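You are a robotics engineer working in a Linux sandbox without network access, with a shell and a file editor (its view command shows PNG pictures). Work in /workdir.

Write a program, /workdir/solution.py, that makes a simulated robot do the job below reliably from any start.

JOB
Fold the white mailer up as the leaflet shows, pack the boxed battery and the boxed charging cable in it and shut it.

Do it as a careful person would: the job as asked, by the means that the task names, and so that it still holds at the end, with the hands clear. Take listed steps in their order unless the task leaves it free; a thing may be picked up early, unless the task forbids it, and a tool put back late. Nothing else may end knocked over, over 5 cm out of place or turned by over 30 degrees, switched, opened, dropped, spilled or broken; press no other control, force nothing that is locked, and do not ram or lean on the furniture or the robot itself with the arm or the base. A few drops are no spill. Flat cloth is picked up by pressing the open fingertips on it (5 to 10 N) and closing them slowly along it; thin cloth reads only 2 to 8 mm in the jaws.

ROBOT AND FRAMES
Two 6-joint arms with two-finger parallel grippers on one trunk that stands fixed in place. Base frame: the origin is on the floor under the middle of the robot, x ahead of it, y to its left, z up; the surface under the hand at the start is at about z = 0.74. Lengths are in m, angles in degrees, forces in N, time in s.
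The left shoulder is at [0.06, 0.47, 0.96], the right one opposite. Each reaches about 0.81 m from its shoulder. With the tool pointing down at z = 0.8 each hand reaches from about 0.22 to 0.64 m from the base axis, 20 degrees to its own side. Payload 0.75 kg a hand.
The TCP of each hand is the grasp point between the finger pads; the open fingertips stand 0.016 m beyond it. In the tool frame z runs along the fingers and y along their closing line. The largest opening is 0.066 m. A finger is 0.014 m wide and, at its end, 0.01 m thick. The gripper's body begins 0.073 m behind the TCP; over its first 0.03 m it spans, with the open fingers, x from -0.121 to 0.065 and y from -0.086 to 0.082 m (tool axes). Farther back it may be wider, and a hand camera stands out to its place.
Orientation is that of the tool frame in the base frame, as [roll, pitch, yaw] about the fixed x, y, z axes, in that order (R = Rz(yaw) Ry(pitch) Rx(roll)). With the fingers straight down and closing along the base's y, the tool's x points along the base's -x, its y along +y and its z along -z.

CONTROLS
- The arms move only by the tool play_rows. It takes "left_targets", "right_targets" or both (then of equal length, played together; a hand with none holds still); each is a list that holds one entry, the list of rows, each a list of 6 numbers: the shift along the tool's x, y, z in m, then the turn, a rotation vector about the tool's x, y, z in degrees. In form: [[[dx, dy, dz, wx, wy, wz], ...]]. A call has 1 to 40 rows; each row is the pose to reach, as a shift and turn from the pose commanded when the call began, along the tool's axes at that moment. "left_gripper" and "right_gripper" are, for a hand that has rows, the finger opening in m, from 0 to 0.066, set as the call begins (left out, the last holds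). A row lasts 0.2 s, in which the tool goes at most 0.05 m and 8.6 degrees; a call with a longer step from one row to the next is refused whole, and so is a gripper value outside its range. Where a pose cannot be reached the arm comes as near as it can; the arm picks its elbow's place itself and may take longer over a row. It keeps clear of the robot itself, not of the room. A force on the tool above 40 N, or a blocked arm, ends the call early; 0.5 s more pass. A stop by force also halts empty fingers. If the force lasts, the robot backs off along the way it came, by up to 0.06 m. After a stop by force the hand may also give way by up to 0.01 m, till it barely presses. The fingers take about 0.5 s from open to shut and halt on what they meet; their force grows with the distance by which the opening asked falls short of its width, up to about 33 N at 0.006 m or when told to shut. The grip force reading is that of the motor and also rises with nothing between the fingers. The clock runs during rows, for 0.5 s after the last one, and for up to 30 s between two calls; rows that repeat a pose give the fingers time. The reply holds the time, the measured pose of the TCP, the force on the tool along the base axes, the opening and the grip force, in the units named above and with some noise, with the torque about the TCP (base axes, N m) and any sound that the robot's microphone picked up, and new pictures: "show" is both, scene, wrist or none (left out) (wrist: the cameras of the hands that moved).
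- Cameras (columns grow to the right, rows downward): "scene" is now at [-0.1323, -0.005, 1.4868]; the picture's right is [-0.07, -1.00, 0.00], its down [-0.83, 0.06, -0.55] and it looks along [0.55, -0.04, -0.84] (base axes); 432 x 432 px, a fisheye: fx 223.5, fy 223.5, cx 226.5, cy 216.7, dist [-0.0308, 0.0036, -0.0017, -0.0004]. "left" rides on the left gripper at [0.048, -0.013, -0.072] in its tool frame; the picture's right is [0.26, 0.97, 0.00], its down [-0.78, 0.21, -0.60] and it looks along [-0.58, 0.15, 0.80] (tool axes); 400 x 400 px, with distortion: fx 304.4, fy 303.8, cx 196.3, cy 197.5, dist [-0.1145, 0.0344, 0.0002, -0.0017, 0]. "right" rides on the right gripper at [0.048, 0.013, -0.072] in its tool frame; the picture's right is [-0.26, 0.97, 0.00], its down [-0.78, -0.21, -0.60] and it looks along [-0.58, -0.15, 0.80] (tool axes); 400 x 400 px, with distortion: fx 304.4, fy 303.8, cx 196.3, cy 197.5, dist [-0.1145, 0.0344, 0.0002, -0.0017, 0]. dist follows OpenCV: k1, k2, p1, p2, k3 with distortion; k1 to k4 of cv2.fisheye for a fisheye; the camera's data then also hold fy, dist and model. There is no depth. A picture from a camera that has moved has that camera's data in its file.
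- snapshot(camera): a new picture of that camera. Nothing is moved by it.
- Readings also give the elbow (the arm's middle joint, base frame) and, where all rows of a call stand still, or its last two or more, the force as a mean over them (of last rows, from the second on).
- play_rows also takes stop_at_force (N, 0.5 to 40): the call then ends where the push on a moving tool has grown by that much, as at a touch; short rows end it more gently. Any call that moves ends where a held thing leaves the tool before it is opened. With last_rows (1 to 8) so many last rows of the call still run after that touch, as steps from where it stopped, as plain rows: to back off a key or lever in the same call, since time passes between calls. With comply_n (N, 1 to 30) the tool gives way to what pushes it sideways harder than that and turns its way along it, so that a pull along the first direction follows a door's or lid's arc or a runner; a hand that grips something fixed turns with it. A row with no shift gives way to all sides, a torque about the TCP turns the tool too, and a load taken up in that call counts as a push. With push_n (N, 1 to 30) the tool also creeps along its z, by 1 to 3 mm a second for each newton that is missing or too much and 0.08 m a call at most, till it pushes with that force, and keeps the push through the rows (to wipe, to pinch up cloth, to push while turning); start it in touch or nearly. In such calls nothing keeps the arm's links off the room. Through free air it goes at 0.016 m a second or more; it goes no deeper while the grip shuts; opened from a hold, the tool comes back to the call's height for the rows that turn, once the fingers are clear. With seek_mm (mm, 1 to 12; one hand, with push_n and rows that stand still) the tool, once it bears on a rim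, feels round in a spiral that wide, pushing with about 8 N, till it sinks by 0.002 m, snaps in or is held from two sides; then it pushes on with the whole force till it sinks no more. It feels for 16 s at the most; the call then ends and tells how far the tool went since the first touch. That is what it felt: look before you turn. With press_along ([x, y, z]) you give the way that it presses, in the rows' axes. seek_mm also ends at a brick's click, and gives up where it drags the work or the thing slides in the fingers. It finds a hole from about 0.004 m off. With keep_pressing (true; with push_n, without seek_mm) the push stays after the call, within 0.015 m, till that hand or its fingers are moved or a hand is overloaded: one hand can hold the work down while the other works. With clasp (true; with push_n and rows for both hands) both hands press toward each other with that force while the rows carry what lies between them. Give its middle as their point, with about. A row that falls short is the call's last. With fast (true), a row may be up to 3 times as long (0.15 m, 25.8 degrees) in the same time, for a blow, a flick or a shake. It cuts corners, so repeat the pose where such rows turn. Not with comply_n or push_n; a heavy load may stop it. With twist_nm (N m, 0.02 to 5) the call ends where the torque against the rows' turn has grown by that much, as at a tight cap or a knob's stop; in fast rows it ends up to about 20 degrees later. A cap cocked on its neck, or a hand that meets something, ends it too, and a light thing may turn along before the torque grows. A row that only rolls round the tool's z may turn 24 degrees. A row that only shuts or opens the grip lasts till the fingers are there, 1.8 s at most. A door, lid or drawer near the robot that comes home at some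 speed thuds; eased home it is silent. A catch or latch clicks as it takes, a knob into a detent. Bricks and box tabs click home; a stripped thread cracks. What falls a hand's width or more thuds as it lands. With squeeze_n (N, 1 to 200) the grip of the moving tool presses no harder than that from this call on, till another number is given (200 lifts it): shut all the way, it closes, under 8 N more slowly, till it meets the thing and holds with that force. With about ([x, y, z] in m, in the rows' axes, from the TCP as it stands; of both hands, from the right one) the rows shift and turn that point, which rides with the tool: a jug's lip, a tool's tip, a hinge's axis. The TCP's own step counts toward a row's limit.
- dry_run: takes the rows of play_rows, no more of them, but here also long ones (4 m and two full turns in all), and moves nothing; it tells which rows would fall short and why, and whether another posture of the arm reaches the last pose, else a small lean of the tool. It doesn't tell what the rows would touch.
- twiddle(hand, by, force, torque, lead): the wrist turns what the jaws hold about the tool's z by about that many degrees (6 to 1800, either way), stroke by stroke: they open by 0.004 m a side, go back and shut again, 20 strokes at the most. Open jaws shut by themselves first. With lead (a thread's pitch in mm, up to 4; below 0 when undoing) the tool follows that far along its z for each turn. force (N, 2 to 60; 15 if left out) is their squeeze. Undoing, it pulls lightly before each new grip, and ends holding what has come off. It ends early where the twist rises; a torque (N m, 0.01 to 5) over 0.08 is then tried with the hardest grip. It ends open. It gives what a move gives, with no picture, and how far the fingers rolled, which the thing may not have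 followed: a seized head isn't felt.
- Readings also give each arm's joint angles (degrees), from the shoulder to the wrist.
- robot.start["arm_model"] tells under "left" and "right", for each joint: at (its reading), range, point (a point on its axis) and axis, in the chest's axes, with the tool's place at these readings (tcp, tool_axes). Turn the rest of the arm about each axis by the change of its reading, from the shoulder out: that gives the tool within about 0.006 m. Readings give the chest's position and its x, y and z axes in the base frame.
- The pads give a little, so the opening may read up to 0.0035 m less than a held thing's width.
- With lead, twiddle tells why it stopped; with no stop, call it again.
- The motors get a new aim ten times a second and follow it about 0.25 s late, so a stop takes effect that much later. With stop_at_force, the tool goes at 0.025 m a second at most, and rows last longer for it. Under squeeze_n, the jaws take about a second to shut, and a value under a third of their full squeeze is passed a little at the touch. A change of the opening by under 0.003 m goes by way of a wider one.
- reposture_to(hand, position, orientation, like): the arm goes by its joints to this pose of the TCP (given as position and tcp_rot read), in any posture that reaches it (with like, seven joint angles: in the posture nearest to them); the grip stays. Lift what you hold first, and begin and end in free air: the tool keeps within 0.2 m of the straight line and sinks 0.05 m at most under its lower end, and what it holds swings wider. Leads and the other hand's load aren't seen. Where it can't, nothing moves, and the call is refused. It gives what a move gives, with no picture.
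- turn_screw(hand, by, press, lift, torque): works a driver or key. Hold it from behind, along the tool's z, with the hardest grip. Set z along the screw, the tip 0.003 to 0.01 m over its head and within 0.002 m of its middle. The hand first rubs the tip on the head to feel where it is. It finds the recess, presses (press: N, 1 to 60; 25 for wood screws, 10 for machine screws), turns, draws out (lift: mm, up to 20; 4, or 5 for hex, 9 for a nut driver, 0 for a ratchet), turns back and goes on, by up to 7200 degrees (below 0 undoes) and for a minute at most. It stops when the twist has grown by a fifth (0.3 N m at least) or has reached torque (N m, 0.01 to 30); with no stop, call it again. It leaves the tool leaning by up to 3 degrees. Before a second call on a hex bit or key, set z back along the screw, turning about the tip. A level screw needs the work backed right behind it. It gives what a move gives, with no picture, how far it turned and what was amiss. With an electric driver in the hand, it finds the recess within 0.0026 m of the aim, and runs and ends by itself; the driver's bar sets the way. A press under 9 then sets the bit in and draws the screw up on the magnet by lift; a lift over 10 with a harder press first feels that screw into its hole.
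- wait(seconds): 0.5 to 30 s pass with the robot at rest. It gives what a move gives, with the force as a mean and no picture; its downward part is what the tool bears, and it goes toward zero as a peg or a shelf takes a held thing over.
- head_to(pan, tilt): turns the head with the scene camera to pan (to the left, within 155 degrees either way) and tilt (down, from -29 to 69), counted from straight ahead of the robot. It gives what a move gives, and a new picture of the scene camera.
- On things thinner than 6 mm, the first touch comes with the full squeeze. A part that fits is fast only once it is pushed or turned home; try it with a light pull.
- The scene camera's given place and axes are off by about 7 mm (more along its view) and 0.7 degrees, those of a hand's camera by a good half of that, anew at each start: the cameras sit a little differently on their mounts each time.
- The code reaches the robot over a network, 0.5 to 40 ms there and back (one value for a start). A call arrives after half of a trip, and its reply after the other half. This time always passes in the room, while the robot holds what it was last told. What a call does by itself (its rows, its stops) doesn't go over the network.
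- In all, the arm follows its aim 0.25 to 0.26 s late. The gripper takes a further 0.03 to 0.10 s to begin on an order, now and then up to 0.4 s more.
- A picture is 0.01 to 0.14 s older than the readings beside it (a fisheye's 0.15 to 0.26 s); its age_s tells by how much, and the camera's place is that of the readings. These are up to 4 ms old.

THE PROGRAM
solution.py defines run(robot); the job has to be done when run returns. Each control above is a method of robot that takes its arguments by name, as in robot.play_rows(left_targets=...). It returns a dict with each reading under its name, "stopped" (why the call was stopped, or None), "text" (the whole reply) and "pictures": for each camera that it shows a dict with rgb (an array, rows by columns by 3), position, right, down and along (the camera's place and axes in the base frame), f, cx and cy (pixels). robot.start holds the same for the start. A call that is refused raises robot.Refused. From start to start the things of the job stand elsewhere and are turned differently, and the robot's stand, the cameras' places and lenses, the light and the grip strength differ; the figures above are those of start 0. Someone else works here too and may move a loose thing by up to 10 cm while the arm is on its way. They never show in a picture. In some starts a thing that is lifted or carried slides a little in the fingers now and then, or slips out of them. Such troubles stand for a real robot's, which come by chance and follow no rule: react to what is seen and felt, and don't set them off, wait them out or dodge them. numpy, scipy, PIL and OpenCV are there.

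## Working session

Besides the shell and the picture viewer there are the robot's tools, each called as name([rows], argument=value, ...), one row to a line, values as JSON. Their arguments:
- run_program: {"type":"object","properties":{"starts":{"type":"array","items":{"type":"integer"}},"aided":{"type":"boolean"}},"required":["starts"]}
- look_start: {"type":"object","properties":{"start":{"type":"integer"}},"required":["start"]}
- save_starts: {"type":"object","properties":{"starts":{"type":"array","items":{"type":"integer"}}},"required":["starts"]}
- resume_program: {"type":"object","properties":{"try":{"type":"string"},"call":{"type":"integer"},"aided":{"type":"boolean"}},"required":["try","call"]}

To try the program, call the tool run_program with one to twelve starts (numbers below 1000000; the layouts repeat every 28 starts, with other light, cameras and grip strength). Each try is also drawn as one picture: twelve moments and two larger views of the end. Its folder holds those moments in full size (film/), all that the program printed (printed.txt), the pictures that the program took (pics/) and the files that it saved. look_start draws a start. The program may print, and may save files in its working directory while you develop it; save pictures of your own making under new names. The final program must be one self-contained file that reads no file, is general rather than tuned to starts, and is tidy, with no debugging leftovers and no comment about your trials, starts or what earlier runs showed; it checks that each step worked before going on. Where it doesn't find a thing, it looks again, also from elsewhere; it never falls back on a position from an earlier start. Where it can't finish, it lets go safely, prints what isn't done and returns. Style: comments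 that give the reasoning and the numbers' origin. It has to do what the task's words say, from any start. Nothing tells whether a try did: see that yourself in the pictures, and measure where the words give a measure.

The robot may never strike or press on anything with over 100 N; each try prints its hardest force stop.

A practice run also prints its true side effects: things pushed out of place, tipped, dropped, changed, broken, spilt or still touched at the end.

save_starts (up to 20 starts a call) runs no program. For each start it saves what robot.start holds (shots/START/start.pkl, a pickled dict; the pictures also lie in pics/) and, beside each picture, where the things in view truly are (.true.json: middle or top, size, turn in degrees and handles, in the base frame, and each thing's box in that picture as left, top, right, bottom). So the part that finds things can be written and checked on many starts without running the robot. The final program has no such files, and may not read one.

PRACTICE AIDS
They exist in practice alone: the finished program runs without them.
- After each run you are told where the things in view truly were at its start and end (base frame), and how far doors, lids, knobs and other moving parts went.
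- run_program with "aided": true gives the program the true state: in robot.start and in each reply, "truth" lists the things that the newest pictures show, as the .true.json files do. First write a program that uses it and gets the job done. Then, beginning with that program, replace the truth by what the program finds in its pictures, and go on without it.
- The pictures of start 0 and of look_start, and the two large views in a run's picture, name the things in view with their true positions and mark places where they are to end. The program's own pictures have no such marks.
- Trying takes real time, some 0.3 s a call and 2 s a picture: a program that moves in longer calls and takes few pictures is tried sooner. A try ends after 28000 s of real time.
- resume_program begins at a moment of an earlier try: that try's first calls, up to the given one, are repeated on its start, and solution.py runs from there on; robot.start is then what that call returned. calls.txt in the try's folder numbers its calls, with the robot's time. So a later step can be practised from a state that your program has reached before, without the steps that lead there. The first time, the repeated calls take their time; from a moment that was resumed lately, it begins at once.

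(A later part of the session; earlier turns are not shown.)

run_program(starts=[0], aided=true)

```text
start 0: the program ran to its end; ended at 18 s after 12 calls; force stops 0; side effects: none; picture: runs/003_start0/film.png
truly, at the start (base frame, m): white mailer middle [0.354, -0.003, 0.741], turned -66.0 degrees; boxed battery middle [0.414, -0.304, 0.748], turned -157.0 degrees; white mailer inside top [0.357, -0.002, 0.742], turned -66.0 degrees; boxed charging cable middle [0.39, 0.247, 0.749], turned -104.0 degrees; white mailer right inner wall middle [0.429, -0.169, 0.741], turned to 0.0 degrees (shut 90.0, open 0.0); white mailer right wall top middle [0.416, -0.141, 0.741], turned to 0.0 degrees (shut 90.0, open 0.0); white mailer right front ear middle [0.326, -0.139, 0.741], turned to -0.0 degrees (shut 90.0, open 0.0); white mailer right outer wall middle [0.403, -0.113, 0.741], turned to -0.0 degrees (shut 90.0, open 0.0); white mailer left outer wall middle [0.304, 0.106, 0.741], turned to -0.0 degrees (shut 90.0, open 0.0); white mailer left back ear middle [0.381, 0.132, 0.741], turned to 0.0 degrees (shut 90.0, open 0.0); white mailer left wall top middle [0.292, 0.135, 0.741], turned to 0.0 degrees (shut 90.0, open 0.0); white mailer right back ear middle [0.473, -0.072, 0.741], turned to 0.0 degrees (shut 90.0, open 0.0); white mailer left inner wall middle [0.279, 0.163, 0.741], turned to 0.0 degrees (shut 90.0, open 0.0); white mailer front wall middle [0.279, -0.037, 0.741], turned to 0.0 degrees (shut 90.0, open 0.0); white mailer left front ear middle [0.234, 0.065, 0.741], turned to -0.0 degrees (shut 90.0, open 0.0); white mailer back wall middle [0.429, 0.031, 0.741], turned to -0.0 degrees (shut 90.0, open 0.0)
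truly, at the end (base frame, m): white mailer middle [0.354, -0.003, 0.741], turned -66.0 degrees; boxed battery middle [0.414, -0.304, 0.748], turned -157.0 degrees; white mailer inside top [0.357, -0.002, 0.742], turned -66.0 degrees; boxed charging cable middle [0.39, 0.247, 0.749], turned -104.0 degrees; white mailer left inner wall middle [0.279, 0.163, 0.741], turned to 0.0 degrees (shut 90.0, open 0.0); white mailer left back ear middle [0.381, 0.132, 0.741], turned to 0.0 degrees (shut 90.0, open 0.0); replacement screen middle [0.305, -0.483, 0.754], turned -90.0 degrees; white mailer left outer wall middle [0.304, 0.106, 0.741], turned to -0.0 degrees (shut 90.0, open 0.0); white mailer left lid wing middle [0.462, 0.16, 0.741], turned to 0.0 degrees (shut 90.0, open 0.0); purple phone middle [0.305, -0.575, 0.757], turned -90.0 degrees; white mailer left front ear middle [0.234, 0.065, 0.741], turned to -0.0 degrees (shut 90.0, open 0.0); pressure plate middle [0.465, -0.483, 0.757], turned -90.0 degrees; phone board middle [0.385, -0.575, 0.746], turned -90.0 degrees; folded blue t-shirt middle [0.405, 0.596, 0.769], turned -89.0 degrees; foam pad middle [0.465, -0.575, 0.755], turned -90.0 degrees; folded blue t-shirt middle [0.411, 0.588, 0.749], turned -91.0 degrees
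truly, parts that move: white mailer right inner wall turns from 90 (shut) to 0 (open) degrees: 0 at the start, 0 to 0 on the way, 0 at the end; white mailer right wall top turns from 90 (shut) to 0 (open) degrees: 0 at the start, 0 to 0 on the way, 0 at the end; white mailer right front ear turns from 90 (shut) to 0 (open) degrees: -0 at the start, -0 to -0 on the way, -0 at the end; white mailer right outer wall turns from 90 (shut) to 0 (open) degrees: -0 at the start, -0 to -0 on the way, -0 at the end; white mailer left outer wall turns from 90 (shut) to 0 (open) degrees: -0 at the start, -0 to -0 on the way, -0 at the end; white mailer left back ear turns from 90 (shut) to 0 (open) degrees: 0 at the start, 0 to 0 on the way, 0 at the end; white mailer left wall top turns from 90 (shut) to 0 (open) degrees: 0 at the start, 0 to 0 on the way, 0 at the end; white mailer right back ear turns from 90 (shut) to 0 (open) degrees: 0 at the start, 0 to 0 on the way, 0 at the end
ttery', 'centre': [0.414, -0.304, 0.748], 'size': [0.052, 0.084, 0.016], 'yaw': -157.0, 'tilt': 0, 'foot_top_z': [0.74, 0.756]}, {'name': 'white mailer inside', 'top': [0.357, -0.002, 0.742], 'size': [0.142, 0.081], 'yaw': -66.0}, {'name': 'boxed charging cable', 'centre': [0.39, 0.247, 0.749], 'size': [0.046, 0.08, 0.018], 'yaw': -104.0, 'tilt': 0, 'foot_top_z': [0.74, 0.758]}, {'name': 'white mailer left inner wall', 'centre': [0.279, 0.163, 0.741], 'handles': [[0.27, 0.182, 0.741]], 'moves': 'turns', 'axis': [0.91, 0.41, 0.0], 'pivot': [0.291, 0.137, 0.741], 'now': 0.0, 'shut_open': [90.0, 0.0]}, {'name': 'white mailer left back ear', 'centre': [0.381, 0.132, 0.741], 'handles': [[0.37, 0.147, 0.741]], 'moves': 'turns', 'axis': [0.91, 0.41, 0.0], 'pivot': [0.393, 0.111, 0.741], 'now': 0.0, 'shut_open':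 [90.0, 0.0]}, {'name': 'replacement screen', 'centre': [0.305, -0.483, 0.754], 'size': [0.057, 0.125, 0.002], 'yaw': -90.0, 'tilt': 0, 'foot_top_z': [0.753, 0.755]}, {'name': 'white mailer left outer wall', 'centre': [0.304, 0.106, 0.741], 'moves': 'turns', 'axis': [0.91, 0.41, 0.0], 'pivot': [0.316, 0.079, 0.741], 'now': -0.0, 'shut_open': [90.0, 0.0]}, {'name': 'white mailer left lid wing', 'centre': [0.462, 0.16, 0.741], 'handles': [[0.463, 0.183, 0.741]], 'moves': 'turns', 'axis': [0.91, 0.41, 0.0], 'pivot': [0.468, 0.139, 0.741], 'now': 0.0, 'shut_open': [90.0, 0.0]}, {'name': 'purple phone', 'centre': [0.305, -0.575, 0.757], 'size': [0.06, 0.128, 0.008], 'yaw': -90.0, 'tilt': 0, 'foot_top_z': [0.753, 0.761]}, {'name': 'white mailer left front ear', 'centre': [0.234, 0.065, 0.741], 'handles': [[0.23, 0.083, 0.741]], 'moves': 'turns', 'axis': [0.91, 0.41, 0.0], 'pivot': [0.242, 0.043, 0.741], 'now': -0.0, 'shut_open': [90.0, 0.0]}, {'name': 'pressure plate', 'centre': [0.465, -0.483, 0.757], 'size': [0.06, 0.128, 0.008], 'yaw': -90.0, 'tilt': 0, 'foot_top_z': [0.753, 0.761]}, {'name': 'phone board', 'centre': [0.385, -0.575, 0.746], 'size': [0.266, 0.314, 0.013], 'yaw': -90.0, 'tilt': 0, 'foot_top_z': [0.74, 0.753]}, {'name': 'folded blue t-shirt', 'centre': [0.405, 0.596, 0.769], 'size': [0.286, 0.372, 0.02], 'yaw': -89.0, 'tilt': 0, 'foot_top_z': [0.76, 0.779]}, {'name': 'foam pad', 'centre': [0.465, -0.575, 0.755], 'size': [0.06, 0.128, 0.005], 'yaw': -90.0, 'tilt': 0, 'foot_top_z': [0.753, 0.758]}, {'name': 'folded blue t-shirt', 'centre': [0.411, 0.588, 0.749], 'size': [0.286, 0.372, 0.02], 'yaw': -91.0, 'tilt': 0, 'foot_top_z': [0.736, 0.762]}]}
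```

```bash
cd /workdir; ls runs/003_start0 runs/003_start0/pics runs/003_start0/film; cat runs/003_start0/calls.txt | cut -c1-200; cut -c1-700 runs/003_start0/printed.txt | sed -n '1p;3,42p'; grep -n "head pan" runs/003_start0/printed.txt | cut -c1-50; tail -45 runs/003_start0/printed.txt | cut -c1-900 | head -26 | tail -6
```

```text
runs/003_start0:
calls.txt
film
film.png
pics
printed.txt
solution.py

runs/003_start0/film:
00_0s.png
01_0s.png
02_5s.png
03_5s.png
04_12s.png
05_12s.png
06_16s.png
07_16s.png
08_18s.png
09_18s.png
10_18s.png
11_18s.png

runs/003_start0/pics:
000_left.json
000_left.png
000_right.json
000_right.png
000_scene.json
000_scene.png
003_left.json
003_left.png
004_left.json
004_left.png
006_left.json
006_left.png
007_left.json
007_left.png
008_left.json
008_left.png
009_left.json
009_left.png
012_scene.json
012_scene.png
014_scene.json
014_scene.png
1 0.0 s dry_run
2 2.1 s play_rows
3 4.1 s play_rows
4 5.5 s play_rows
5 7.5 s play_rows
6 9.0 s play_rows
7 10.1 s play_rows
8 11.8 s play_rows
9 14.9 s play_rows
10 16.1 s head_to
11 18.2 s reposture_to
12 18.2 s snapshot
['Refused', '__class__', '__delattr__', '__dict__', '__dir__', '__doc__', '__eq__', '__firstlineno__', '__format__', '__ge__', '__getattr__', '__getattribute__', '__getstate__', '__gt__', '__hash__', '__init__', '__init_subclass__', '__le__', '__lt__', '__module__', '__ne__', '__new__', '__reduce__', '__reduce_ex__', '__repr__', '__setattr__', '__sizeof__', '__static_attributes__', '__str__', '__subclasshook__', '__weakref__', '_answer', '_n', 'start']
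{'stopped': None, 'text': 'left hand would fall short: row 3 (row 3: the arm is stretched; short by 0.772 m and 0.0 degrees; no clear posture reaches the last pose from here)', 'left hand would fall short': 'row 3 (row 3: the arm is stretched; short by 0.772 m and 0.0 degrees; no clear posture reaches the last pose from here)', 'truth': [{'name': 'white mailer', 'centre': [0.354, -0.003, 0.741], 'size': [0.181, 0.107, 0.002], 'yaw': -66.0, 'tilt': 0, 'foot_top_z': [0.74, 0.742]}, {'name': 'boxed battery', 'centre': [0.414, -0.304, 0.748], 'size': [0.052, 0.084, 0.016], 'yaw': -157.0, 'tilt': 0, 'foot_top_z': [0.74, 0.756]}, {'name': 'white mailer inside', 'top': [0.357, -0.002, 0.742], 'size
GO right [0.3, -0.4, 1.05]
time_s: 2.1
left_position: [0.3348, 0.1153, 1.037]
left_tcp_rot: [179.5, -0.4, 179.9]
left_wrist_force: [2.5, -3.2, 3.5]
left_mean force: [2.72, -3.29, 3.17]
left_torque: [0.18, 0.22, -0.05]
left_gripper_width: 0.0658
left_grasp_force: 0.1
left_joint angles: [52.2, 18.4, 0.0, 69.5, 0.0, 92.8, 52.1]
left_elbow: [0.153, 0.3525, 1.226]
right_position: [0.3052, -0.3972, 1.0528]
right_tcp_rot: [180.0, -0.4, -179.9]
right_wrist_force: [11.6, 4.9, 3.8]
right_mean force: [10.87, 4.11, 3.29]
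right_torque: [0.0, -0.37, -0.04]
right_gripper_width: 0.0659
right_grasp_force: 0.1
right_joint angles: [16.5, -19.2, 0.0, 111.2, 0.1, 88.4, 16.3]
right_elbow: [0.0199, -0.4827, 1.2613]
right joints allow a turn about the tool's z of: [150.0, -190.0]
chest position: [0.0002, -0.0001, 0.96]
chest axes: [[1.0, 0.0, 0.0], [0.0, 1.0, 0.0], [0.0, 0.0, 1.0]]
head pan, tilt: [-3.8, 56.6]
GO left [0.5, 0.12, 0.98]
time_s: 4.1
left_position: [0.4983, 0.1224, 0.9841]
left_tcp_rot: [-179.9, 24.6, 172.0]
left_wrist_force: [-6.9, 5.5, 0.4]
left_mean force: [-9.53, 8.45, -0.91]
left_torque: [0.16, 0.29, 0.16]
left_gripper_width: 0.0658
left_grasp_force: 0.1
left_joint angles: [43.3, 27.4, 0.0, 68.9, -15.3, 64.0, 39.6]
left_elbow: [0.1957, 0.3407, 1.2002]
right_position: [0.3049, -0.3974, 1.0526]
right_tcp_rot: [180.0, -0.5, -179.9]
right_wrist_force: [10.4, 4.3, 2.3]
right_mean force: [10.76, 4.16, 3.06]
27:head pan, tilt: [-3.8, 56.6]
51:head pan, tilt: [-3.8, 56.6]
74:head pan, tilt: [-3.8, 56.6]
98:head pan, tilt: [-3.8, 56.6]
122:head pan, tilt: [-3.8, 56.6]
145:head pan, tilt: [-3.8, 56.6]
169:head pan, tilt: [-3.8, 56.6]
193:head pan, tilt: [-3.8, 56.6]
213:head pan, tilt: [0.1, 45.0]
214:dict_keys(['stopped', 'text', 'time_s', 'left_
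234:head pan, tilt: [0.1, 45.0]
chest position: [0.0002, -0.0001, 0.96]
chest axes: [[1.0, 0.0, 0.0], [0.0, 1.0, 0.0], [0.0, 0.0, 1.0]]
head pan, tilt: [0.1, 45.0]
dict_keys(['stopped', 'text', 'time_s', 'left_position', 'left_tcp_rot', 'left_wrist_force', 'left_torque', 'left_gripper_width', 'left_grasp_force', 'left_joint angles', 'left_elbow', 'right_position', 'right_tcp_rot', 'right_wrist_force', 'right_torque', 'right_gripper_width', 'right_grasp_force', 'right_joint angles', 'right_elbow', 'chest position', 'chest axes', 'head pan, tilt', 'truth', 'pictures'])
time_s: 18.2
left_position: [0.2984, 0.3017, 0.9874]
```

View /workdir/runs/003_start0/film.png

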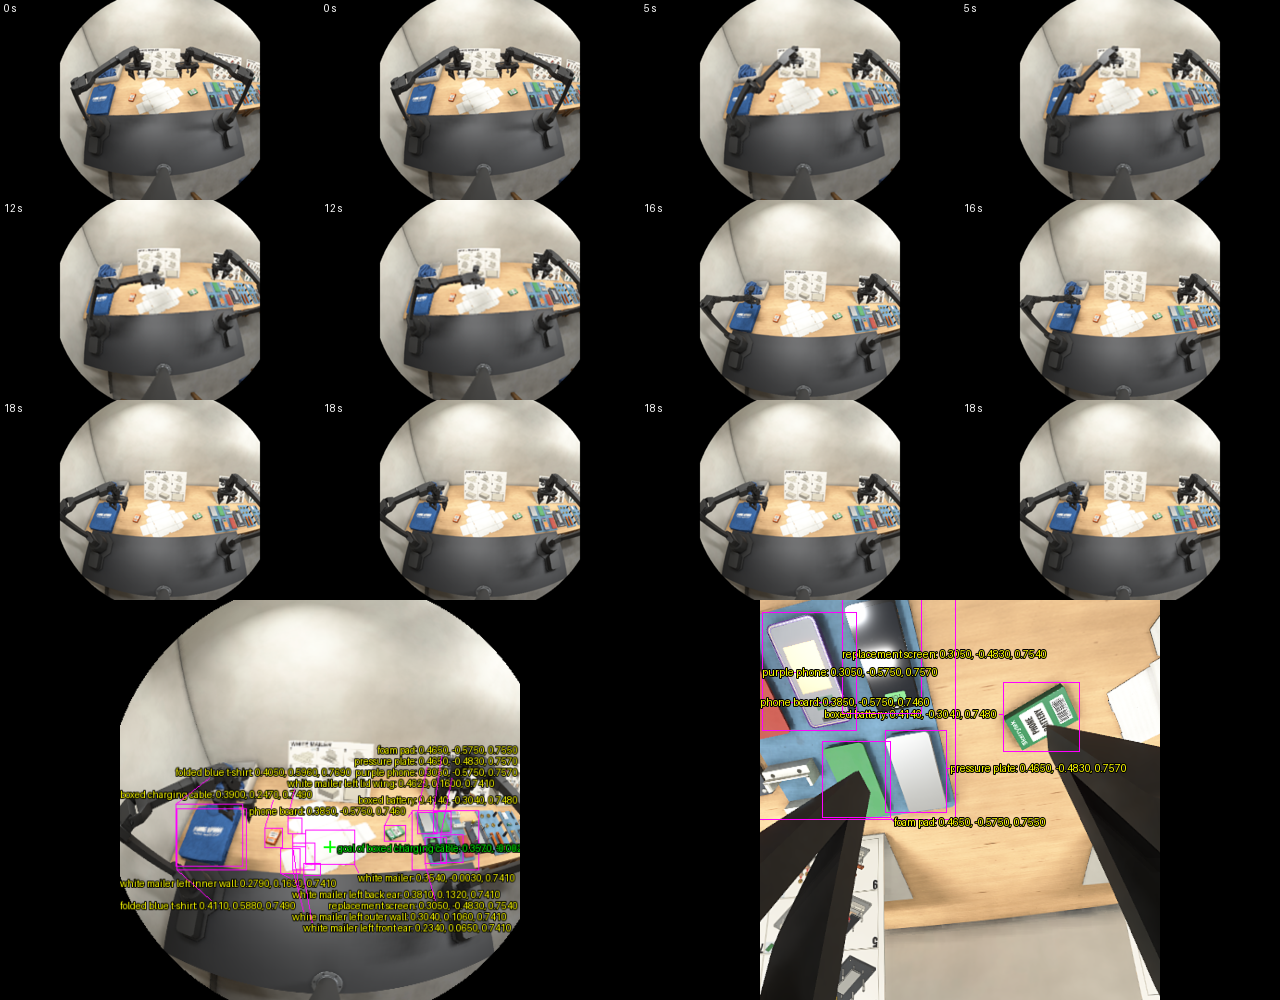

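```bash
cd /workdir; python3 -c "
import numpy as np, cv2
ims=[cv2.imread(f'runs/003_start0/pics/00{i}_left.png')[::-1,::-1] for i in (3,4,6,7,8,9)]
ims=[cv2.resize(i,(640,640),interpolation=cv2.INTER_CUBIC) for i in ims]
cv2.imwrite('tmp/a.png',np.vstack([np.hstack(ims[:3]),np.hstack(ims[3:])]))
"
```

```text
(no output)
```

View /workdir/tmp/a.png

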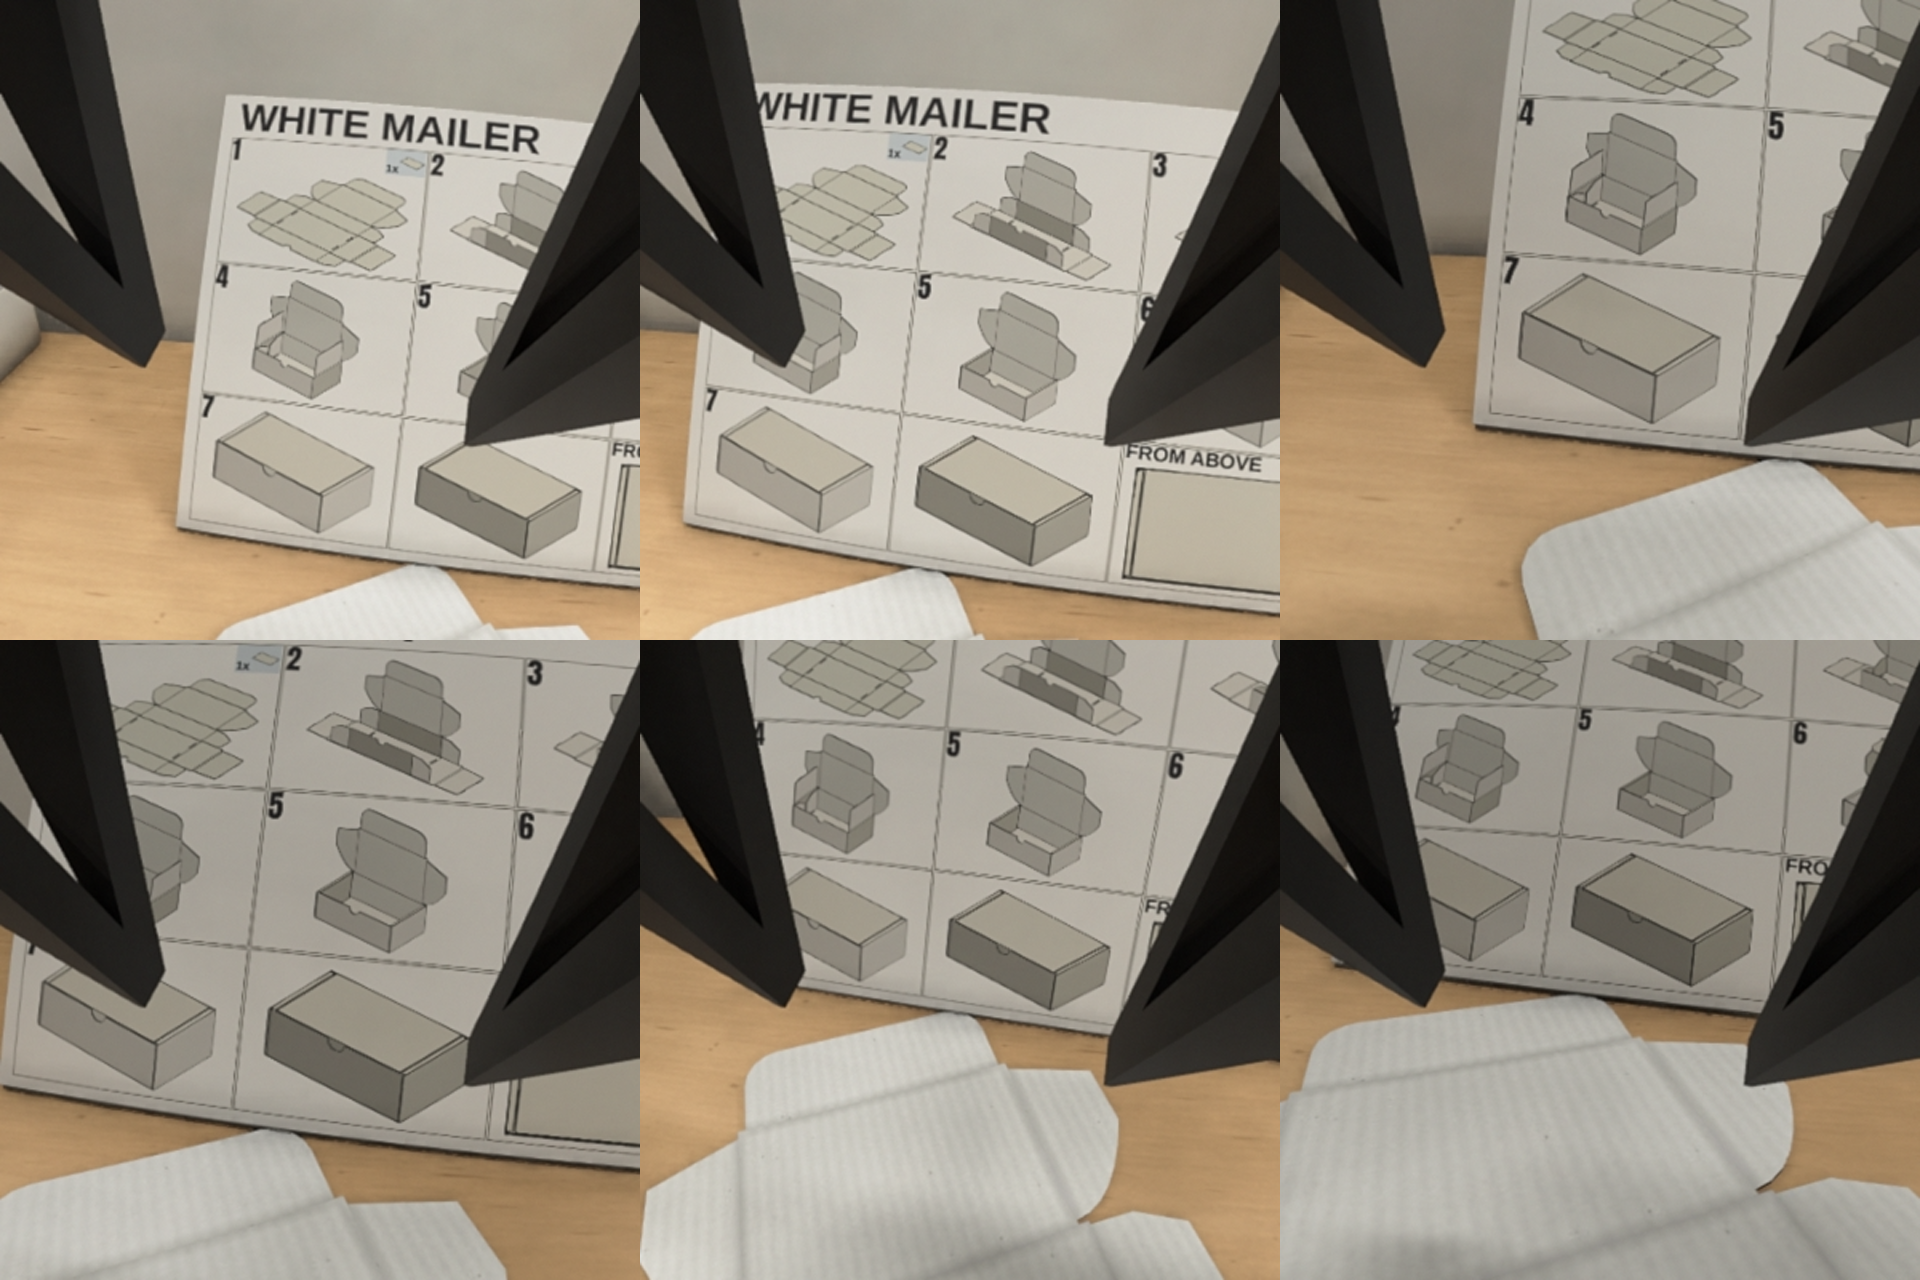

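```bash
cd /workdir; grep -E "^GO|^left_position|^left_tcp_rot|^left_joint|stopped|short|^left_mean" runs/003_start0/printed.txt | cut -c1-160 | sed -n 6,60p; cat runs/003_start0/pics/008_left.json; python3 -c "
import cv2; print(cv2.imread('runs/003_start0/film/04_12s.png').shape)"
```

```text
left_joint angles: [52.2, 18.4, 0.0, 69.5, 0.0, 92.8, 52.1]
GO left [0.5, 0.12, 0.98]
left_position: [0.4983, 0.1224, 0.9841]
left_tcp_rot: [-179.9, 24.6, 172.0]
left_mean force: [-9.53, 8.45, -0.91]
left_joint angles: [43.3, 27.4, 0.0, 68.9, -15.3, 64.0, 39.6]
GO left [0.52, 0.0, 0.98]
left_position: [0.5155, 0.029, 0.9806]
left_tcp_rot: [179.7, 24.3, 171.8]
left_joint angles: [49.0, 56.6, 0.0, 16.6, -15.8, 88.4, 38.7]
left hand out of reach, approached as far as the arm can: row 4 (row 4: the arm is stretched; short by 0.026 m and 0.0 degrees)
GO left [0.52, 0.12, 0.9]
left_position: [0.5123, 0.1448, 0.8834]
left_tcp_rot: [179.1, 23.0, 171.7]
left_mean force: [16.74, -14.66, -2.97]
left_joint angles: [40.2, 32.9, 0.0, 79.1, -16.7, 50.0, 40.8]
GO left [0.52, 0.0, 0.9]
left_position: [0.514, 0.0282, 0.9035]
left_tcp_rot: [179.7, 24.6, 171.6]
left_mean force: [-17.38, 20.52, -2.37]
left_joint angles: [49.2, 50.7, 0.0, 43.0, -17.3, 68.4, 44.6]
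GO left [0.36, 0.0, 1.05]
left_position: [0.4663, 0.027, 0.9443]
left_tcp_rot: [-179.3, 8.7, 174.4]
left_joint angles: [49.3, 59.1, 0.0, 15.6, -5.5, 98.5, 42.4]
left hand out of reach, approached as far as the arm can: row 3 (row 3: the arm is stretched; short by 0.017 m and 5.0 degrees)
GO left [0.3, 0.0, 1.0]
left_position: [0.4475, 0.0287, 0.8471]
left_tcp_rot: [178.8, 27.2, 173.7]
left_mean force: [14.2, -20.35, -4.96]
left_joint angles: [55.8, 43.2, 0.0, 68.9, -26.7, 53.5, 63.1]
GO left [0.3, 0.4, 1.05]
left_position: [0.458, 0.4251, 0.8937]
left_tcp_rot: [-178.3, 37.5, 175.3]
left_mean force: [14.72, -1.84, -4.17]
left_joint angles: [6.0, 0.5, 0.0, 133.2, 6.4, 8.8, -5.4]
left_position: [0.4578, 0.4251, 0.8937]
left_tcp_rot: [-178.2, 37.5, 175.3]
left_joint angles: [6.0, 0.5, 0.0, 133.3, 6.4, 8.8, -5.4]
dict_keys(['stopped', 'text', 'time_s', 'left_position', 'left_tcp_rot', 'left_wrist_force', 'left_torque', 'left_gripper_width', 'left_grasp_force', 'left_join
left_position: [0.2984, 0.3017, 0.9874]
left_tcp_rot: [178.8, -1.9, -179.9]
left_joint angles: [35.2, -9.3, 0.0, 114.5, 0.1, 77.1, 35.2]
{'stopped': None, 'text': 'taken', 'taken': '', 'truth': [{'name': 'white mailer', 'centre': [0.354, -0.003, 0.741], 'size': [0.181, 0.107, 0.002], 'yaw': -66.0
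{"position": [0.4065, 0.021, 1.0097], "right": [-0.1553, 0.9866, -0.0498], "down": [0.6957, 0.1451, 0.7035], "along": [0.7013, 0.0745, -0.7089], "f": 304.4, "cx": 196.3, "cy": 197.5, "fy": 303.8, "dist": [-0.1145, 0.0344, 0.0002, -0.0017, 0], "model": "radial", "age_s": 0.034}(400, 640, 3)
```

```bash
cd /workdir; python3 -c "
import pickle, numpy as np
for i in range(0,20,3):
    s=pickle.load(open(f'shots/{i}/start.pkl','rb'))
    m=s['arm_model']
    print(i,m['left']['point'][1],m['right']['point'][1],s['chest position'],[ (c,p['f'],p['fy'],p['cx'],p['cy'],p['dist'].tolist()) for c,p in s['pictures'].items() if c!='right'], s['pictures']['scene']['position'])
"
mkdir -p src; cat > src/arm.py <<'EOF'
import numpy as np, pickle, cv2
from scipy.spatial.transform import Rotation as Rot
from scipy.optimize import least_squares
HANDS=('left','right')
SIDE={'left':1,'right':-1}
DOWN=np.diag([-1.,1,-1])
def Rx(a):
    c,s=np.cos(np.radians(a)),np.sin(np.radians(a)); return np.array([[1,0,0],[0,c,-s],[0,s,c]])
def Ry(a):
    c,s=np.cos(np.radians(a)),np.sin(np.radians(a)); return np.array([[c,0,s],[0,1,0],[-s,0,c]])
def Rz(a):
    c,s=np.cos(np.radians(a)),np.sin(np.radians(a)); return np.array([[c,-s,0],[s,c,0],[0,0,1]])
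def unit(v):
    v=np.asarray(v,float); return v/np.linalg.norm(v)
def pose(p,R):
    T=np.eye(4); T[:3,:3]=R; T[:3,3]=p; return T
def inv(T):
    return pose(-T[:3,:3].T@T[:3,3],T[:3,:3].T)
def shoulder(h): return np.array([0.06,0.47*SIDE[h],0.96])
UP=np.array([0.06,0,0.3]); FORE=0.3; HAND=0.2
def fk(h,q):
    m=-SIDE[h]
    R=Rz(m*q[0])@Ry(q[1]); p=shoulder(h)+R@UP
    R=R@Ry(q[2]); p=p+R[:,2]*FORE
    R=R@Rz(m*q[3])@Ry(q[4])@Rz(m*q[5])
    return pose(p+R[:,2]*HAND,R)
QLO=np.array([-175,-104,2,-175,-105,-175.]); QHI=np.array([175,70,178,175,126,175.])
def ik(h,T,near=None):
    m=-SIDE[h]
    w=T[:3,3]-T[:3,2]*HAND-shoulder(h)
    az=np.degrees(np.arctan2(w[1],w[0])); r=np.hypot(w[0],w[1]); d=np.linalg.norm(w)
    a=np.linalg.norm(UP); off=np.degrees(np.arctan2(UP[0],UP[2]))
    c=(d*d-a*a-FORE**2)/(2*a*FORE)
    if abs(c)>1: return None
    bend=np.arccos(c)
    q1=np.degrees(np.arctan2(r,w[2])-np.arctan2(FORE*np.sin(bend),a+FORE*np.cos(bend)))-off
    q2=np.degrees(bend)+off
    M=(Rz(az)@Ry(q1+q2)).T@T[:3,:3]
    b=np.degrees(np.arccos(np.clip(M[2,2],-1,1)))
    a4=np.degrees(np.arctan2(M[1,2],M[0,2])); a6=np.degrees(np.arctan2(M[2,1],-M[2,0]))
    wrap=lambda x:(x+180)%360-180
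    sols=[np.array([m*az,q1,q2,m*a4,b,m*a6]),np.array([m*az,q1,q2,wrap(m*a4+180),-b,wrap(m*a6+180)])]
    if near is None: return sols[0]
    return min(sols,key=lambda s:np.abs(s-near).sum())
def read_pose(r,h):
    return pose(r[h+'_position'],Rot.from_euler('xyz',r[h+'_tcp_rot'],degrees=True).as_matrix())
def read_q(r,h):
    return np.delete(np.array(r[h+'_joint angles'],float),2)
def between(A,B,s):
    w=Rot.from_matrix(A[:3,:3].T@B[:3,:3]).as_rotvec()
    return pose(A[:3,3]+(B[:3,3]-A[:3,3])*s,A[:3,:3]@Rot.from_rotvec(w*s).as_matrix())
def gap(A,B):
    return np.linalg.norm(A[:3,3]-B[:3,3]),np.degrees(Rot.from_matrix(A[:3,:3].T@B[:3,:3]).magnitude())
def row(A,B):
    D=inv(A)@B
    return [float(x) for x in np.r_[D[:3,3],Rot.from_matrix(D[:3,:3]).as_rotvec(degrees=True)]]
EOF
cat > src/e2.py <<'EOF'
def run(robot):
    log=[]
    cmd={}
    for h in HANDS:
        p=[0.33,0.33*SIDE[h],1.0]
        r=robot.reposture_to(hand=h,position=p,orientation=[180,0,180]); cmd[h]=pose(p,DOWN)
    def go(tg,v=0.03,hold=1,**kw):
        n=max(int(max(1,np.ceil(gap(cmd[h],T)[0]/v),np.ceil(gap(cmd[h],T)[1]/6))) for h,T in tg.items())
        a={h+'_targets':[[row(cmd[h],between(cmd[h],T,min(1,(i+1)/n))) for i in range(n+hold)]] for h,T in tg.items()}
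        r=robot.play_rows(**a,**kw)
        cmd.update(tg)
        if r['stopped'] or 'reach' in r['text']: print(r['stopped'],r['text'][-200:])
        log.append(dict(cmd=dict(cmd),r=r))
        return r
    rng=np.random.default_rng(0)
    q={h:ik(h,cmd[h]) for h in HANDS}
    # staircases on every joint
    for d in [3]+[-0.25]*12+[-2]+[0.25]*12+[1,-1,1,-1,2,-2,2,-2]:
        for h in HANDS: q[h]=q[h]+d
        go({h:fk(h,q[h]) for h in HANDS})
    log.append(dict(cmd=dict(cmd),r=robot.wait(seconds=3)))
    for i in range(50):
        tg={}
        for h in HANDS:
            while True:
                T=pose([rng.uniform(0.25,0.48),SIDE[h]*rng.uniform(0.14,0.3),rng.uniform(0.85,0.98)],Rx(-SIDE[h]*rng.uniform(-10,45))@Ry(rng.uniform(-30,20))@Rz(rng.uniform(-50,50))@DOWN)
                qs=[ik(h,between(cmd[h],T,s)) for s in np.linspace(0,1,8)]
                if all(x is not None and x[2]>30 and 25<x[4]<120 and abs(x[5])<165 for x in qs): break
            tg[h]=T
        go(tg)
    pickle.dump(log,open('log.pkl','wb'))
EOF
cat src/arm.py src/e2.py > solution.py; python3 -c "
exec(open('src/arm.py').read())
for i in range(3):
  s=pickle.load(open(f'shots/{i}/start.pkl','rb'))
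  for h in HANDS: print(ik(h,read_pose(s,h)).round(2)-s['arm_model'][h]['at'][:2].__add__(s['arm_model'][h]['at'][3:]))
"
```

```text
0 [0.06, 0.47, 0.0] [0.06, -0.47, 0.0] [0.0002, -0.0001, 0.96] [('scene', 223.5, 223.5, 226.5, 216.7, [-0.0308, 0.0036, -0.0017, -0.0004]), ('left', 304.4, 303.8, 196.3, 197.5, [-0.1145, 0.0344, 0.0002, -0.0017, 0.0])] [-0.1323 -0.005   1.4868]
3 [0.06, 0.47, 0.0] [0.06, -0.47, 0.0] [0.0002, -0.0, 0.96] [('scene', 223.5, 223.5, 226.5, 216.7, [-0.0308, 0.0036, -0.0017, -0.0004]), ('left', 304.4, 303.8, 196.3, 197.5, [-0.1145, 0.0344, 0.0002, -0.0017, 0.0])] [-0.1153  0.0114  1.5134]
6 [0.06, 0.47, 0.0] [0.06, -0.47, 0.0] [0.0001, -0.0001, 0.96] [('scene', 223.5, 223.5, 226.5, 216.7, [-0.0308, 0.0036, -0.0017, -0.0004]), ('left', 304.4, 303.8, 196.3, 197.5, [-0.1145, 0.0344, 0.0002, -0.0017, 0.0])] [-0.1251 -0.0084  1.496 ]
9 [0.06, 0.47, 0.0] [0.06, -0.47, 0.0] [-0.0, -0.0001, 0.9599] [('scene', 223.5, 223.5, 226.5, 216.7, [-0.0308, 0.0036, -0.0017, -0.0004]), ('left', 304.4, 303.8, 196.3, 197.5, [-0.1145, 0.0344, 0.0002, -0.0017, 0.0])] [-0.1527 -0.0229  1.4726]
12 [0.06, 0.47, 0.0] [0.06, -0.47, 0.0] [0.0001, 0.0, 0.9599] [('scene', 223.5, 223.5, 226.5, 216.7, [-0.0308, 0.0036, -0.0017, -0.0004]), ('left', 304.4, 303.8, 196.3, 197.5, [-0.1145, 0.0344, 0.0002, -0.0017, 0.0])] [-0.1482  0.0041  1.4725]
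15 [0.06, 0.47, 0.0] [0.06, -0.47, 0.0] [0.0, 0.0, 0.9599] [('scene', 223.5, 223.5, 226.5, 216.7, [-0.0308, 0.0036, -0.0017, -0.0004]), ('left', 304.4, 303.8, 196.3, 197.5, [-0.1145, 0.0344, 0.0002, -0.0017, 0.0])] [-0.1503  0.0157  1.4726]
18 [0.06, 0.47, 0.0] [0.06, -0.47, 0.0] [-0.0, 0.0001, 0.9599] [('scene', 223.5, 223.5, 226.5, 216.7, [-0.0308, 0.0036, -0.0017, -0.0004]), ('left', 304.4, 303.8, 196.3, 197.5, [-0.1145, 0.0344, 0.0002, -0.0017, 0.0])] [-0.1283 -0.0208  1.4947]
[ 0.02 -0.06  0.04 -0.06  0.02  0.08]
[-0.01 -0.14  0.12 -0.06 -0.06  0.03]
[ 0.01 -0.04 -0.04 -0.04  0.09  0.01]
[-0.01 -0.08  0.02 -0.01  0.06 -0.01]
[ 0.02 -0.11  0.1  -0.08 -0.03  0.07]
[ 0.01 -0.1   0.04 -0.08  0.04  0.05]
```

run_program(starts=[0,2])

```text
start 0: the program ran to its end; ended at 173 s after 87 calls; force stops 0; side effects: none; picture: runs/004_start0/film.png
truly, at the start (base frame, m): white mailer middle [0.354, -0.003, 0.741], turned -66.0 degrees; boxed battery middle [0.414, -0.304, 0.748], turned -157.0 degrees; white mailer inside top [0.357, -0.002, 0.742], turned -66.0 degrees; boxed charging cable middle [0.39, 0.247, 0.749], turned -104.0 degrees; white mailer right inner wall middle [0.429, -0.169, 0.741], turned to 0.0 degrees (shut 90.0, open 0.0); white mailer right wall top middle [0.416, -0.141, 0.741], turned to 0.0 degrees (shut 90.0, open 0.0); white mailer right front ear middle [0.326, -0.139, 0.741], turned to -0.0 degrees (shut 90.0, open 0.0); white mailer right outer wall middle [0.403, -0.113, 0.741], turned to -0.0 degrees (shut 90.0, open 0.0); white mailer left outer wall middle [0.304, 0.106, 0.741], turned to -0.0 degrees (shut 90.0, open 0.0); white mailer left back ear middle [0.381, 0.132, 0.741], turned to 0.0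 degrees (shut 90.0, open 0.0); white mailer left wall top middle [0.292, 0.135, 0.741], turned to 0.0 degrees (shut 90.0, open 0.0); white mailer right back ear middle [0.473, -0.072, 0.741], turned to 0.0 degrees (shut 90.0, open 0.0); white mailer left inner wall middle [0.279, 0.163, 0.741], turned to 0.0 degrees (shut 90.0, open 0.0); white mailer front wall middle [0.279, -0.037, 0.741], turned to 0.0 degrees (shut 90.0, open 0.0); white mailer left front ear middle [0.234, 0.065, 0.741], turned to -0.0 degrees (shut 90.0, open 0.0); white mailer back wall middle [0.429, 0.031, 0.741], turned to -0.0 degrees (shut 90.0, open 0.0)
truly, at the end (base frame, m): white mailer middle [0.354, -0.003, 0.741], turned -66.0 degrees; boxed battery middle [0.414, -0.304, 0.748], turned -157.0 degrees; white mailer inside top [0.357, -0.002, 0.742], turned -66.0 degrees; boxed charging cable middle [0.39, 0.247, 0.749], turned -104.0 degrees; white mailer right front ear middle [0.326, -0.139, 0.741], turned to -0.0 degrees (shut 90.0, open 0.0); white mailer right wall top middle [0.416, -0.141, 0.741], turned to 0.0 degrees (shut 90.0, open 0.0); white mailer right inner wall middle [0.429, -0.169, 0.741], turned to 0.0 degrees (shut 90.0, open 0.0); white mailer right outer wall middle [0.403, -0.113, 0.741], turned to -0.0 degrees (shut 90.0, open 0.0); white mailer left lid wing middle [0.462, 0.16, 0.741], turned to 0.0 degrees (shut 90.0, open 0.0); white mailer front wall middle [0.279, -0.037, 0.741], turned to 0.0 degrees (shut 90.0, open 0.0); white mailer left back ear middle [0.381, 0.132, 0.741], turned to 0.0 degrees (shut 90.0, open 0.0); white mailer lid middle [0.503, 0.064, 0.741], turned to -0.0 degrees (shut 90.0, open 0.0); white mailer right back ear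 middle [0.473, -0.072, 0.741], turned to 0.0 degrees (shut 90.0, open 0.0); white mailer tuck flap middle [0.574, 0.096, 0.741], turned to -0.0 degrees (shut 90.0, open 0.0); white mailer back wall middle [0.429, 0.031, 0.741], turned to -0.0 degrees (shut 90.0, open 0.0); white mailer left outer wall middle [0.304, 0.106, 0.741], turned to -0.0 degrees (shut 90.0, open 0.0)
truly, parts that move: white mailer right inner wall turns from 90 (shut) to 0 (open) degrees: 0 at the start, 0 to 0 on the way, 0 at the end; white mailer right wall top turns from 90 (shut) to 0 (open) degrees: 0 at the start, 0 to 0 on the way, 0 at the end; white mailer right front ear turns from 90 (shut) to 0 (open) degrees: -0 at the start, -0 to -0 on the way, -0 at the end; white mailer right outer wall turns from 90 (shut) to 0 (open) degrees: -0 at the start, -0 to -0 on the way, -0 at the end; white mailer left outer wall turns from 90 (shut) to 0 (open) degrees: -0 at the start, -0 to -0 on the way, -0 at the end; white mailer left back ear turns from 90 (shut) to 0 (open) degrees: 0 at the start, 0 to 0 on the way, 0 at the end; white mailer left wall top turns from 90 (shut) to 0 (open) degrees: 0 at the start, 0 to 0 on the way, 0 at the end; white mailer right back ear turns from 90 (shut) to 0 (open) degrees: 0 at the start, 0 to 0 on the way, 0 at the end

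start 2: the program ran to its end; ended at 173 s after 87 calls; force stops 0; side effects: none; picture: runs/004_start2/film.png
truly, at the start (base frame, m): white mailer middle [0.365, 0.01, 0.741], turned -100.0 degrees; boxed battery middle [0.45, -0.31, 0.748], turned -30.0 degrees; white mailer inside top [0.369, 0.009, 0.742], turned -100.0 degrees; boxed charging cable middle [0.344, 0.289, 0.749], turned 66.0 degrees; white mailer left front ear middle [0.304, 0.134, 0.741], turned to -0.0 degrees (shut 90.0, open 0.0); white mailer left outer wall middle [0.385, 0.128, 0.741], turned to -0.0 degrees (shut 90.0, open 0.0); white mailer left wall top middle [0.391, 0.159, 0.741], turned to 0.0 degrees (shut 90.0, open 0.0); white mailer left inner wall middle [0.396, 0.189, 0.741], turned to 0.0 degrees (shut 90.0, open 0.0); white mailer front wall middle [0.284, 0.024, 0.741], turned to 0.0 degrees (shut 90.0, open 0.0); white mailer left back ear middle [0.464, 0.107, 0.741], turned to 0.0 degrees (shut 90.0, open 0.0); white mailer back wall middle [0.447, -0.004, 0.741], turned to -0.0 degrees (shut 90.0, open 0.0); white mailer left lid wing middle [0.546, 0.085, 0.741], turned to 0.0 degrees (shut 90.0, open 0.0); white mailer right front ear middle [0.267, -0.087, 0.741], turned to -0.0 degrees (shut 90.0, open 0.0); white mailer right outer wall middle [0.345, -0.108, 0.741], turned to -0.0 degrees (shut 90.0, open 0.0); white mailer right inner wall middle [0.335, -0.17, 0.741], turned to 0.0 degrees (shut 90.0, open 0.0); white mailer right wall top middle [0.34, -0.139, 0.741], turned to 0.0 degrees (shut 90.0, open 0.0)
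truly, at the end (base frame, m): white mailer middle [0.365, 0.01, 0.741], turned -100.0 degrees; boxed battery middle [0.45, -0.31, 0.748], turned -30.0 degrees; white mailer inside top [0.369, 0.009, 0.742], turned -100.0 degrees; boxed charging cable middle [0.344, 0.289, 0.749], turned 66.0 degrees; white mailer right inner wall middle [0.335, -0.17, 0.741], turned to 0.0 degrees (shut 90.0, open 0.0); white mailer right wall top middle [0.34, -0.139, 0.741], turned to 0.0 degrees (shut 90.0, open 0.0); white mailer right outer wall middle [0.345, -0.108, 0.741], turned to -0.0 degrees (shut 90.0, open 0.0); white mailer right back ear middle [0.427, -0.114, 0.741], turned to 0.0 degrees (shut 90.0, open 0.0); white mailer right front ear middle [0.267, -0.087, 0.741], turned to -0.0 degrees (shut 90.0, open 0.0); white mailer left back ear middle [0.464, 0.107, 0.741], turned to 0.0 degrees (shut 90.0, open 0.0); white mailer left wall top middle [0.391, 0.159, 0.741], turned to 0.0 degrees (shut 90.0, open 0.0); white mailer left inner wall middle [0.396, 0.189, 0.741], turned to 0.0 degrees (shut 90.0, open 0.0); white mailer left outer wall middle [0.385, 0.128, 0.741], turned to -0.0 degrees (shut 90.0, open 0.0); white mailer left lid wing middle [0.546, 0.085, 0.741], turned to 0.0 degrees (shut 90.0, open 0.0); white mailer right lid wing middle [0.511, -0.12, 0.741], turned to 0.0 degrees (shut 90.0, open 0.0); white mailer back wall middle [0.447, -0.004, 0.741], turned to -0.0 degrees (shut 90.0, open 0.0)
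truly, parts that move: white mailer left front ear turns from 90 (shut) to 0 (open) degrees: -0 at the start, -0 to -0 on the way, -0 at the end; white mailer left outer wall turns from 90 (shut) to 0 (open) degrees: -0 at the start, -0 to -0 on the way, -0 at the end; white mailer left wall top turns from 90 (shut) to 0 (open) degrees: 0 at the start, 0 to 0 on the way, 0 at the end; white mailer left inner wall turns from 90 (shut) to 0 (open) degrees: 0 at the start, 0 to 0 on the way, 0 at the end; white mailer front wall turns from 90 (shut) to 0 (open) degrees: 0 at the start, 0 to 0 on the way, 0 at the end; white mailer left back ear turns from 90 (shut) to 0 (open) degrees: 0 at the start, 0 to 0 on the way, 0 at the end; white mailer back wall turns from 90 (shut) to 0 (open) degrees: -0 at the start, -0 to -0 on the way, -0 at the end; white mailer left lid wing turns from 90 (shut) to 0 (open) degrees: 0 at the start, 0 to 0 on the way, 0 at the end
```

```bash
cd /workdir; cat > tmp/an2.py <<'EOF'
exec(open('src/arm.py').read())
np.set_printoptions(precision=2,suppress=True,linewidth=200)
for run in ('004_start0','004_start2'):
  L=pickle.load(open(f'runs/{run}/log.pkl','rb'))
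  for h in HANDS:
    qc=np.array([ik(h,l['cmd'][h]) for l in L]); qr=np.array([ik(h,read_pose(l['r'],h)) for l in L])
    if run=='004_start0' and h=='left':
        for i in range(36): print(i,(qc[i]-qc[0])[0].round(2),qr[i]-qc[i], L[i]['r'][h+'_wrist_force'])
    d=np.diff(qc,axis=0)[35:]; e=(qr-qc)[36:]
    print(run,h)
    for j in range(6):
        m=abs(d[:,j])>3
        A=np.c_[np.ones(m.sum()),np.sign(d[m,j])]
        x=np.linalg.lstsq(A,e[m,j],rcond=None)[0]
        print(j,x,(e[m,j]-A@x).std().round(2))
EOF
python3 tmp/an2.py
```

```text
0 0.0 [-0.18 -0.1  -0.12  0.09 -0.21 -0.18] [1.2, 0.6, 3.7]
1 -0.25 [0.07 0.18 0.14 0.25 0.06 0.08] [-5.4, 1.7, 0.6]
2 -0.5 [0.17 0.45 0.35 0.11 0.31 0.26] [-4.2, 1.6, -0.2]
3 -0.75 [0.14 0.68 0.58 0.23 0.43 0.36] [-8.3, 3.3, -4.0]
4 -1.0 [0.12 0.94 0.66 0.11 0.34 0.25] [-4.2, 2.7, -4.5]
5 -1.25 [0.24 1.2  0.66 0.13 0.26 0.44] [-2.1, 0.3, -5.0]
6 -1.5 [0.24 1.41 0.68 0.17 0.18 0.11] [-0.3, -0.5, -6.5]
7 -1.75 [ 0.16  1.67  0.85  0.19 -0.06  0.2 ] [1.2, -1.7, -5.9]
8 -2.0 [0.21 1.7  0.89 0.18 0.19 0.43] [0.9, 0.1, -7.1]
9 -2.25 [0.21 1.77 0.59 0.05 0.2  0.05] [3.2, -2.4, -4.5]
10 -2.5 [ 0.14  1.85  0.71 -0.    0.22  0.26] [-0.4, -2.5, -8.4]
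11 -2.75 [0.23 1.97 0.36 0.03 0.4  0.43] [0.7, -0.4, -8.5]
12 -3.0 [0.16 1.88 0.5  0.01 0.44 0.23] [1.5, -1.4, -6.5]
13 -5.0 [-0.12  1.51  1.03  0.25  0.06 -0.02] [0.9, -0.9, -6.4]
14 -4.75 [-0.02  1.27  0.69 -0.15 -0.15  0.01] [2.1, 0.6, -4.6]
15 -4.5 [-0.22  0.97  0.48  0.01 -0.25 -0.29] [4.1, -1.4, -3.2]
16 -4.25 [-0.32  0.73  0.21 -0.07 -0.12 -0.54] [4.8, -1.8, 1.7]
17 -4.0 [-0.22  0.46  0.03 -0.01 -0.23 -0.61] [5.9, -1.0, 2.9]
18 -3.75 [-0.15  0.22 -0.01 -0.21 -0.06 -0.14] [4.0, -1.2, 4.2]
19 -3.5 [-0.04 -0.01 -0.18 -0.33 -0.14 -0.16] [1.9, -0.4, 5.3]
20 -3.25 [-0.04 -0.18 -0.02 -0.35 -0.21 -0.31] [0.9, -0.5, 4.7]
21 -3.0 [-0.08 -0.24 -0.1  -0.19 -0.01 -0.04] [2.0, 0.2, 4.3]
22 -2.75 [-0.21 -0.26 -0.1  -0.06 -0.03 -0.35] [0.8, 0.7, 5.6]
23 -2.5 [-0.16 -0.28 -0.03 -0.02 -0.08 -0.27] [1.1, 0.5, 4.6]
24 -2.25 [-0.13 -0.31 -0.03  0.07 -0.18 -0.32] [1.2, 0.0, 4.1]
25 -2.0 [ 0.01 -0.22  0.01 -0.23 -0.14 -0.18] [2.1, -0.7, 6.1]
26 -1.0 [-0.07 -0.23  0.28 -0.08 -0.33 -0.09] [0.7, 0.3, 5.1]
27 -2.0 [0.22 0.81 0.84 0.18 0.32 0.38] [-5.5, 2.7, -4.4]
28 -1.0 [-0.13 -0.23  0.19 -0.23 -0.5  -0.11] [2.5, -0.9, 4.9]
29 -2.0 [0.1  0.84 0.77 0.16 0.13 0.27] [-7.3, 2.8, -4.9]
30 0.0 [-0.13  0.3  -0.46  0.02 -0.23 -0.02] [1.2, 0.3, 4.5]
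31 -2.0 [ 0.13  2.21  0.06 -0.08  0.51  0.21] [-1.1, -1.2, -7.0]
32 0.0 [-0.3   0.15 -0.41 -0.25  0.14 -0.34] [1.5, 0.4, 3.5]
33 -2.0 [-0.07  1.98  0.51  0.05  0.55 -0.03] [-0.1, -1.3, -7.4]
34 -2.0 [-0.15  1.95  0.21  0.04  0.44  0.01] [3.3, -3.4, -5.5]
35 9.99 [-0.07  0.13  1.04 -0.11 -0.72 -0.2 ] [-14.4, 12.8, -0.1]
004_start0 left
0 [ 0.02 -0.16] 0.19
1 [ 0.97 -0.87] 0.37
2 [ 0.32 -0.45] 0.32
3 [-0.1  -0.25] 0.28
4 [-0.01 -0.16] 0.27
5 [ 0.   -0.29] 0.33
004_start0 right
0 [ 0.08 -0.22] 0.15
1 [ 0.94 -0.76] 0.35
2 [ 0.39 -0.33] 0.27
3 [-0.12 -0.23] 0.23
4 [-0.09 -0.22] 0.25
5 [ 0.1  -0.17] 0.25
004_start2 left
0 [-0.02 -0.17] 0.08
1 [ 0.95 -0.86] 0.25
2 [ 0.38 -0.47] 0.27
3 [-0.09 -0.29] 0.23
4 [-0.04 -0.18] 0.21
5 [ 0.02 -0.31] 0.29
004_start2 right
0 [ 0.05 -0.19] 0.09
1 [ 0.96 -0.84] 0.39
2 [ 0.38 -0.46] 0.21
3 [-0.08 -0.23] 0.22
4 [-0.05 -0.24] 0.23
5 [ 0.04 -0.19] 0.22
```

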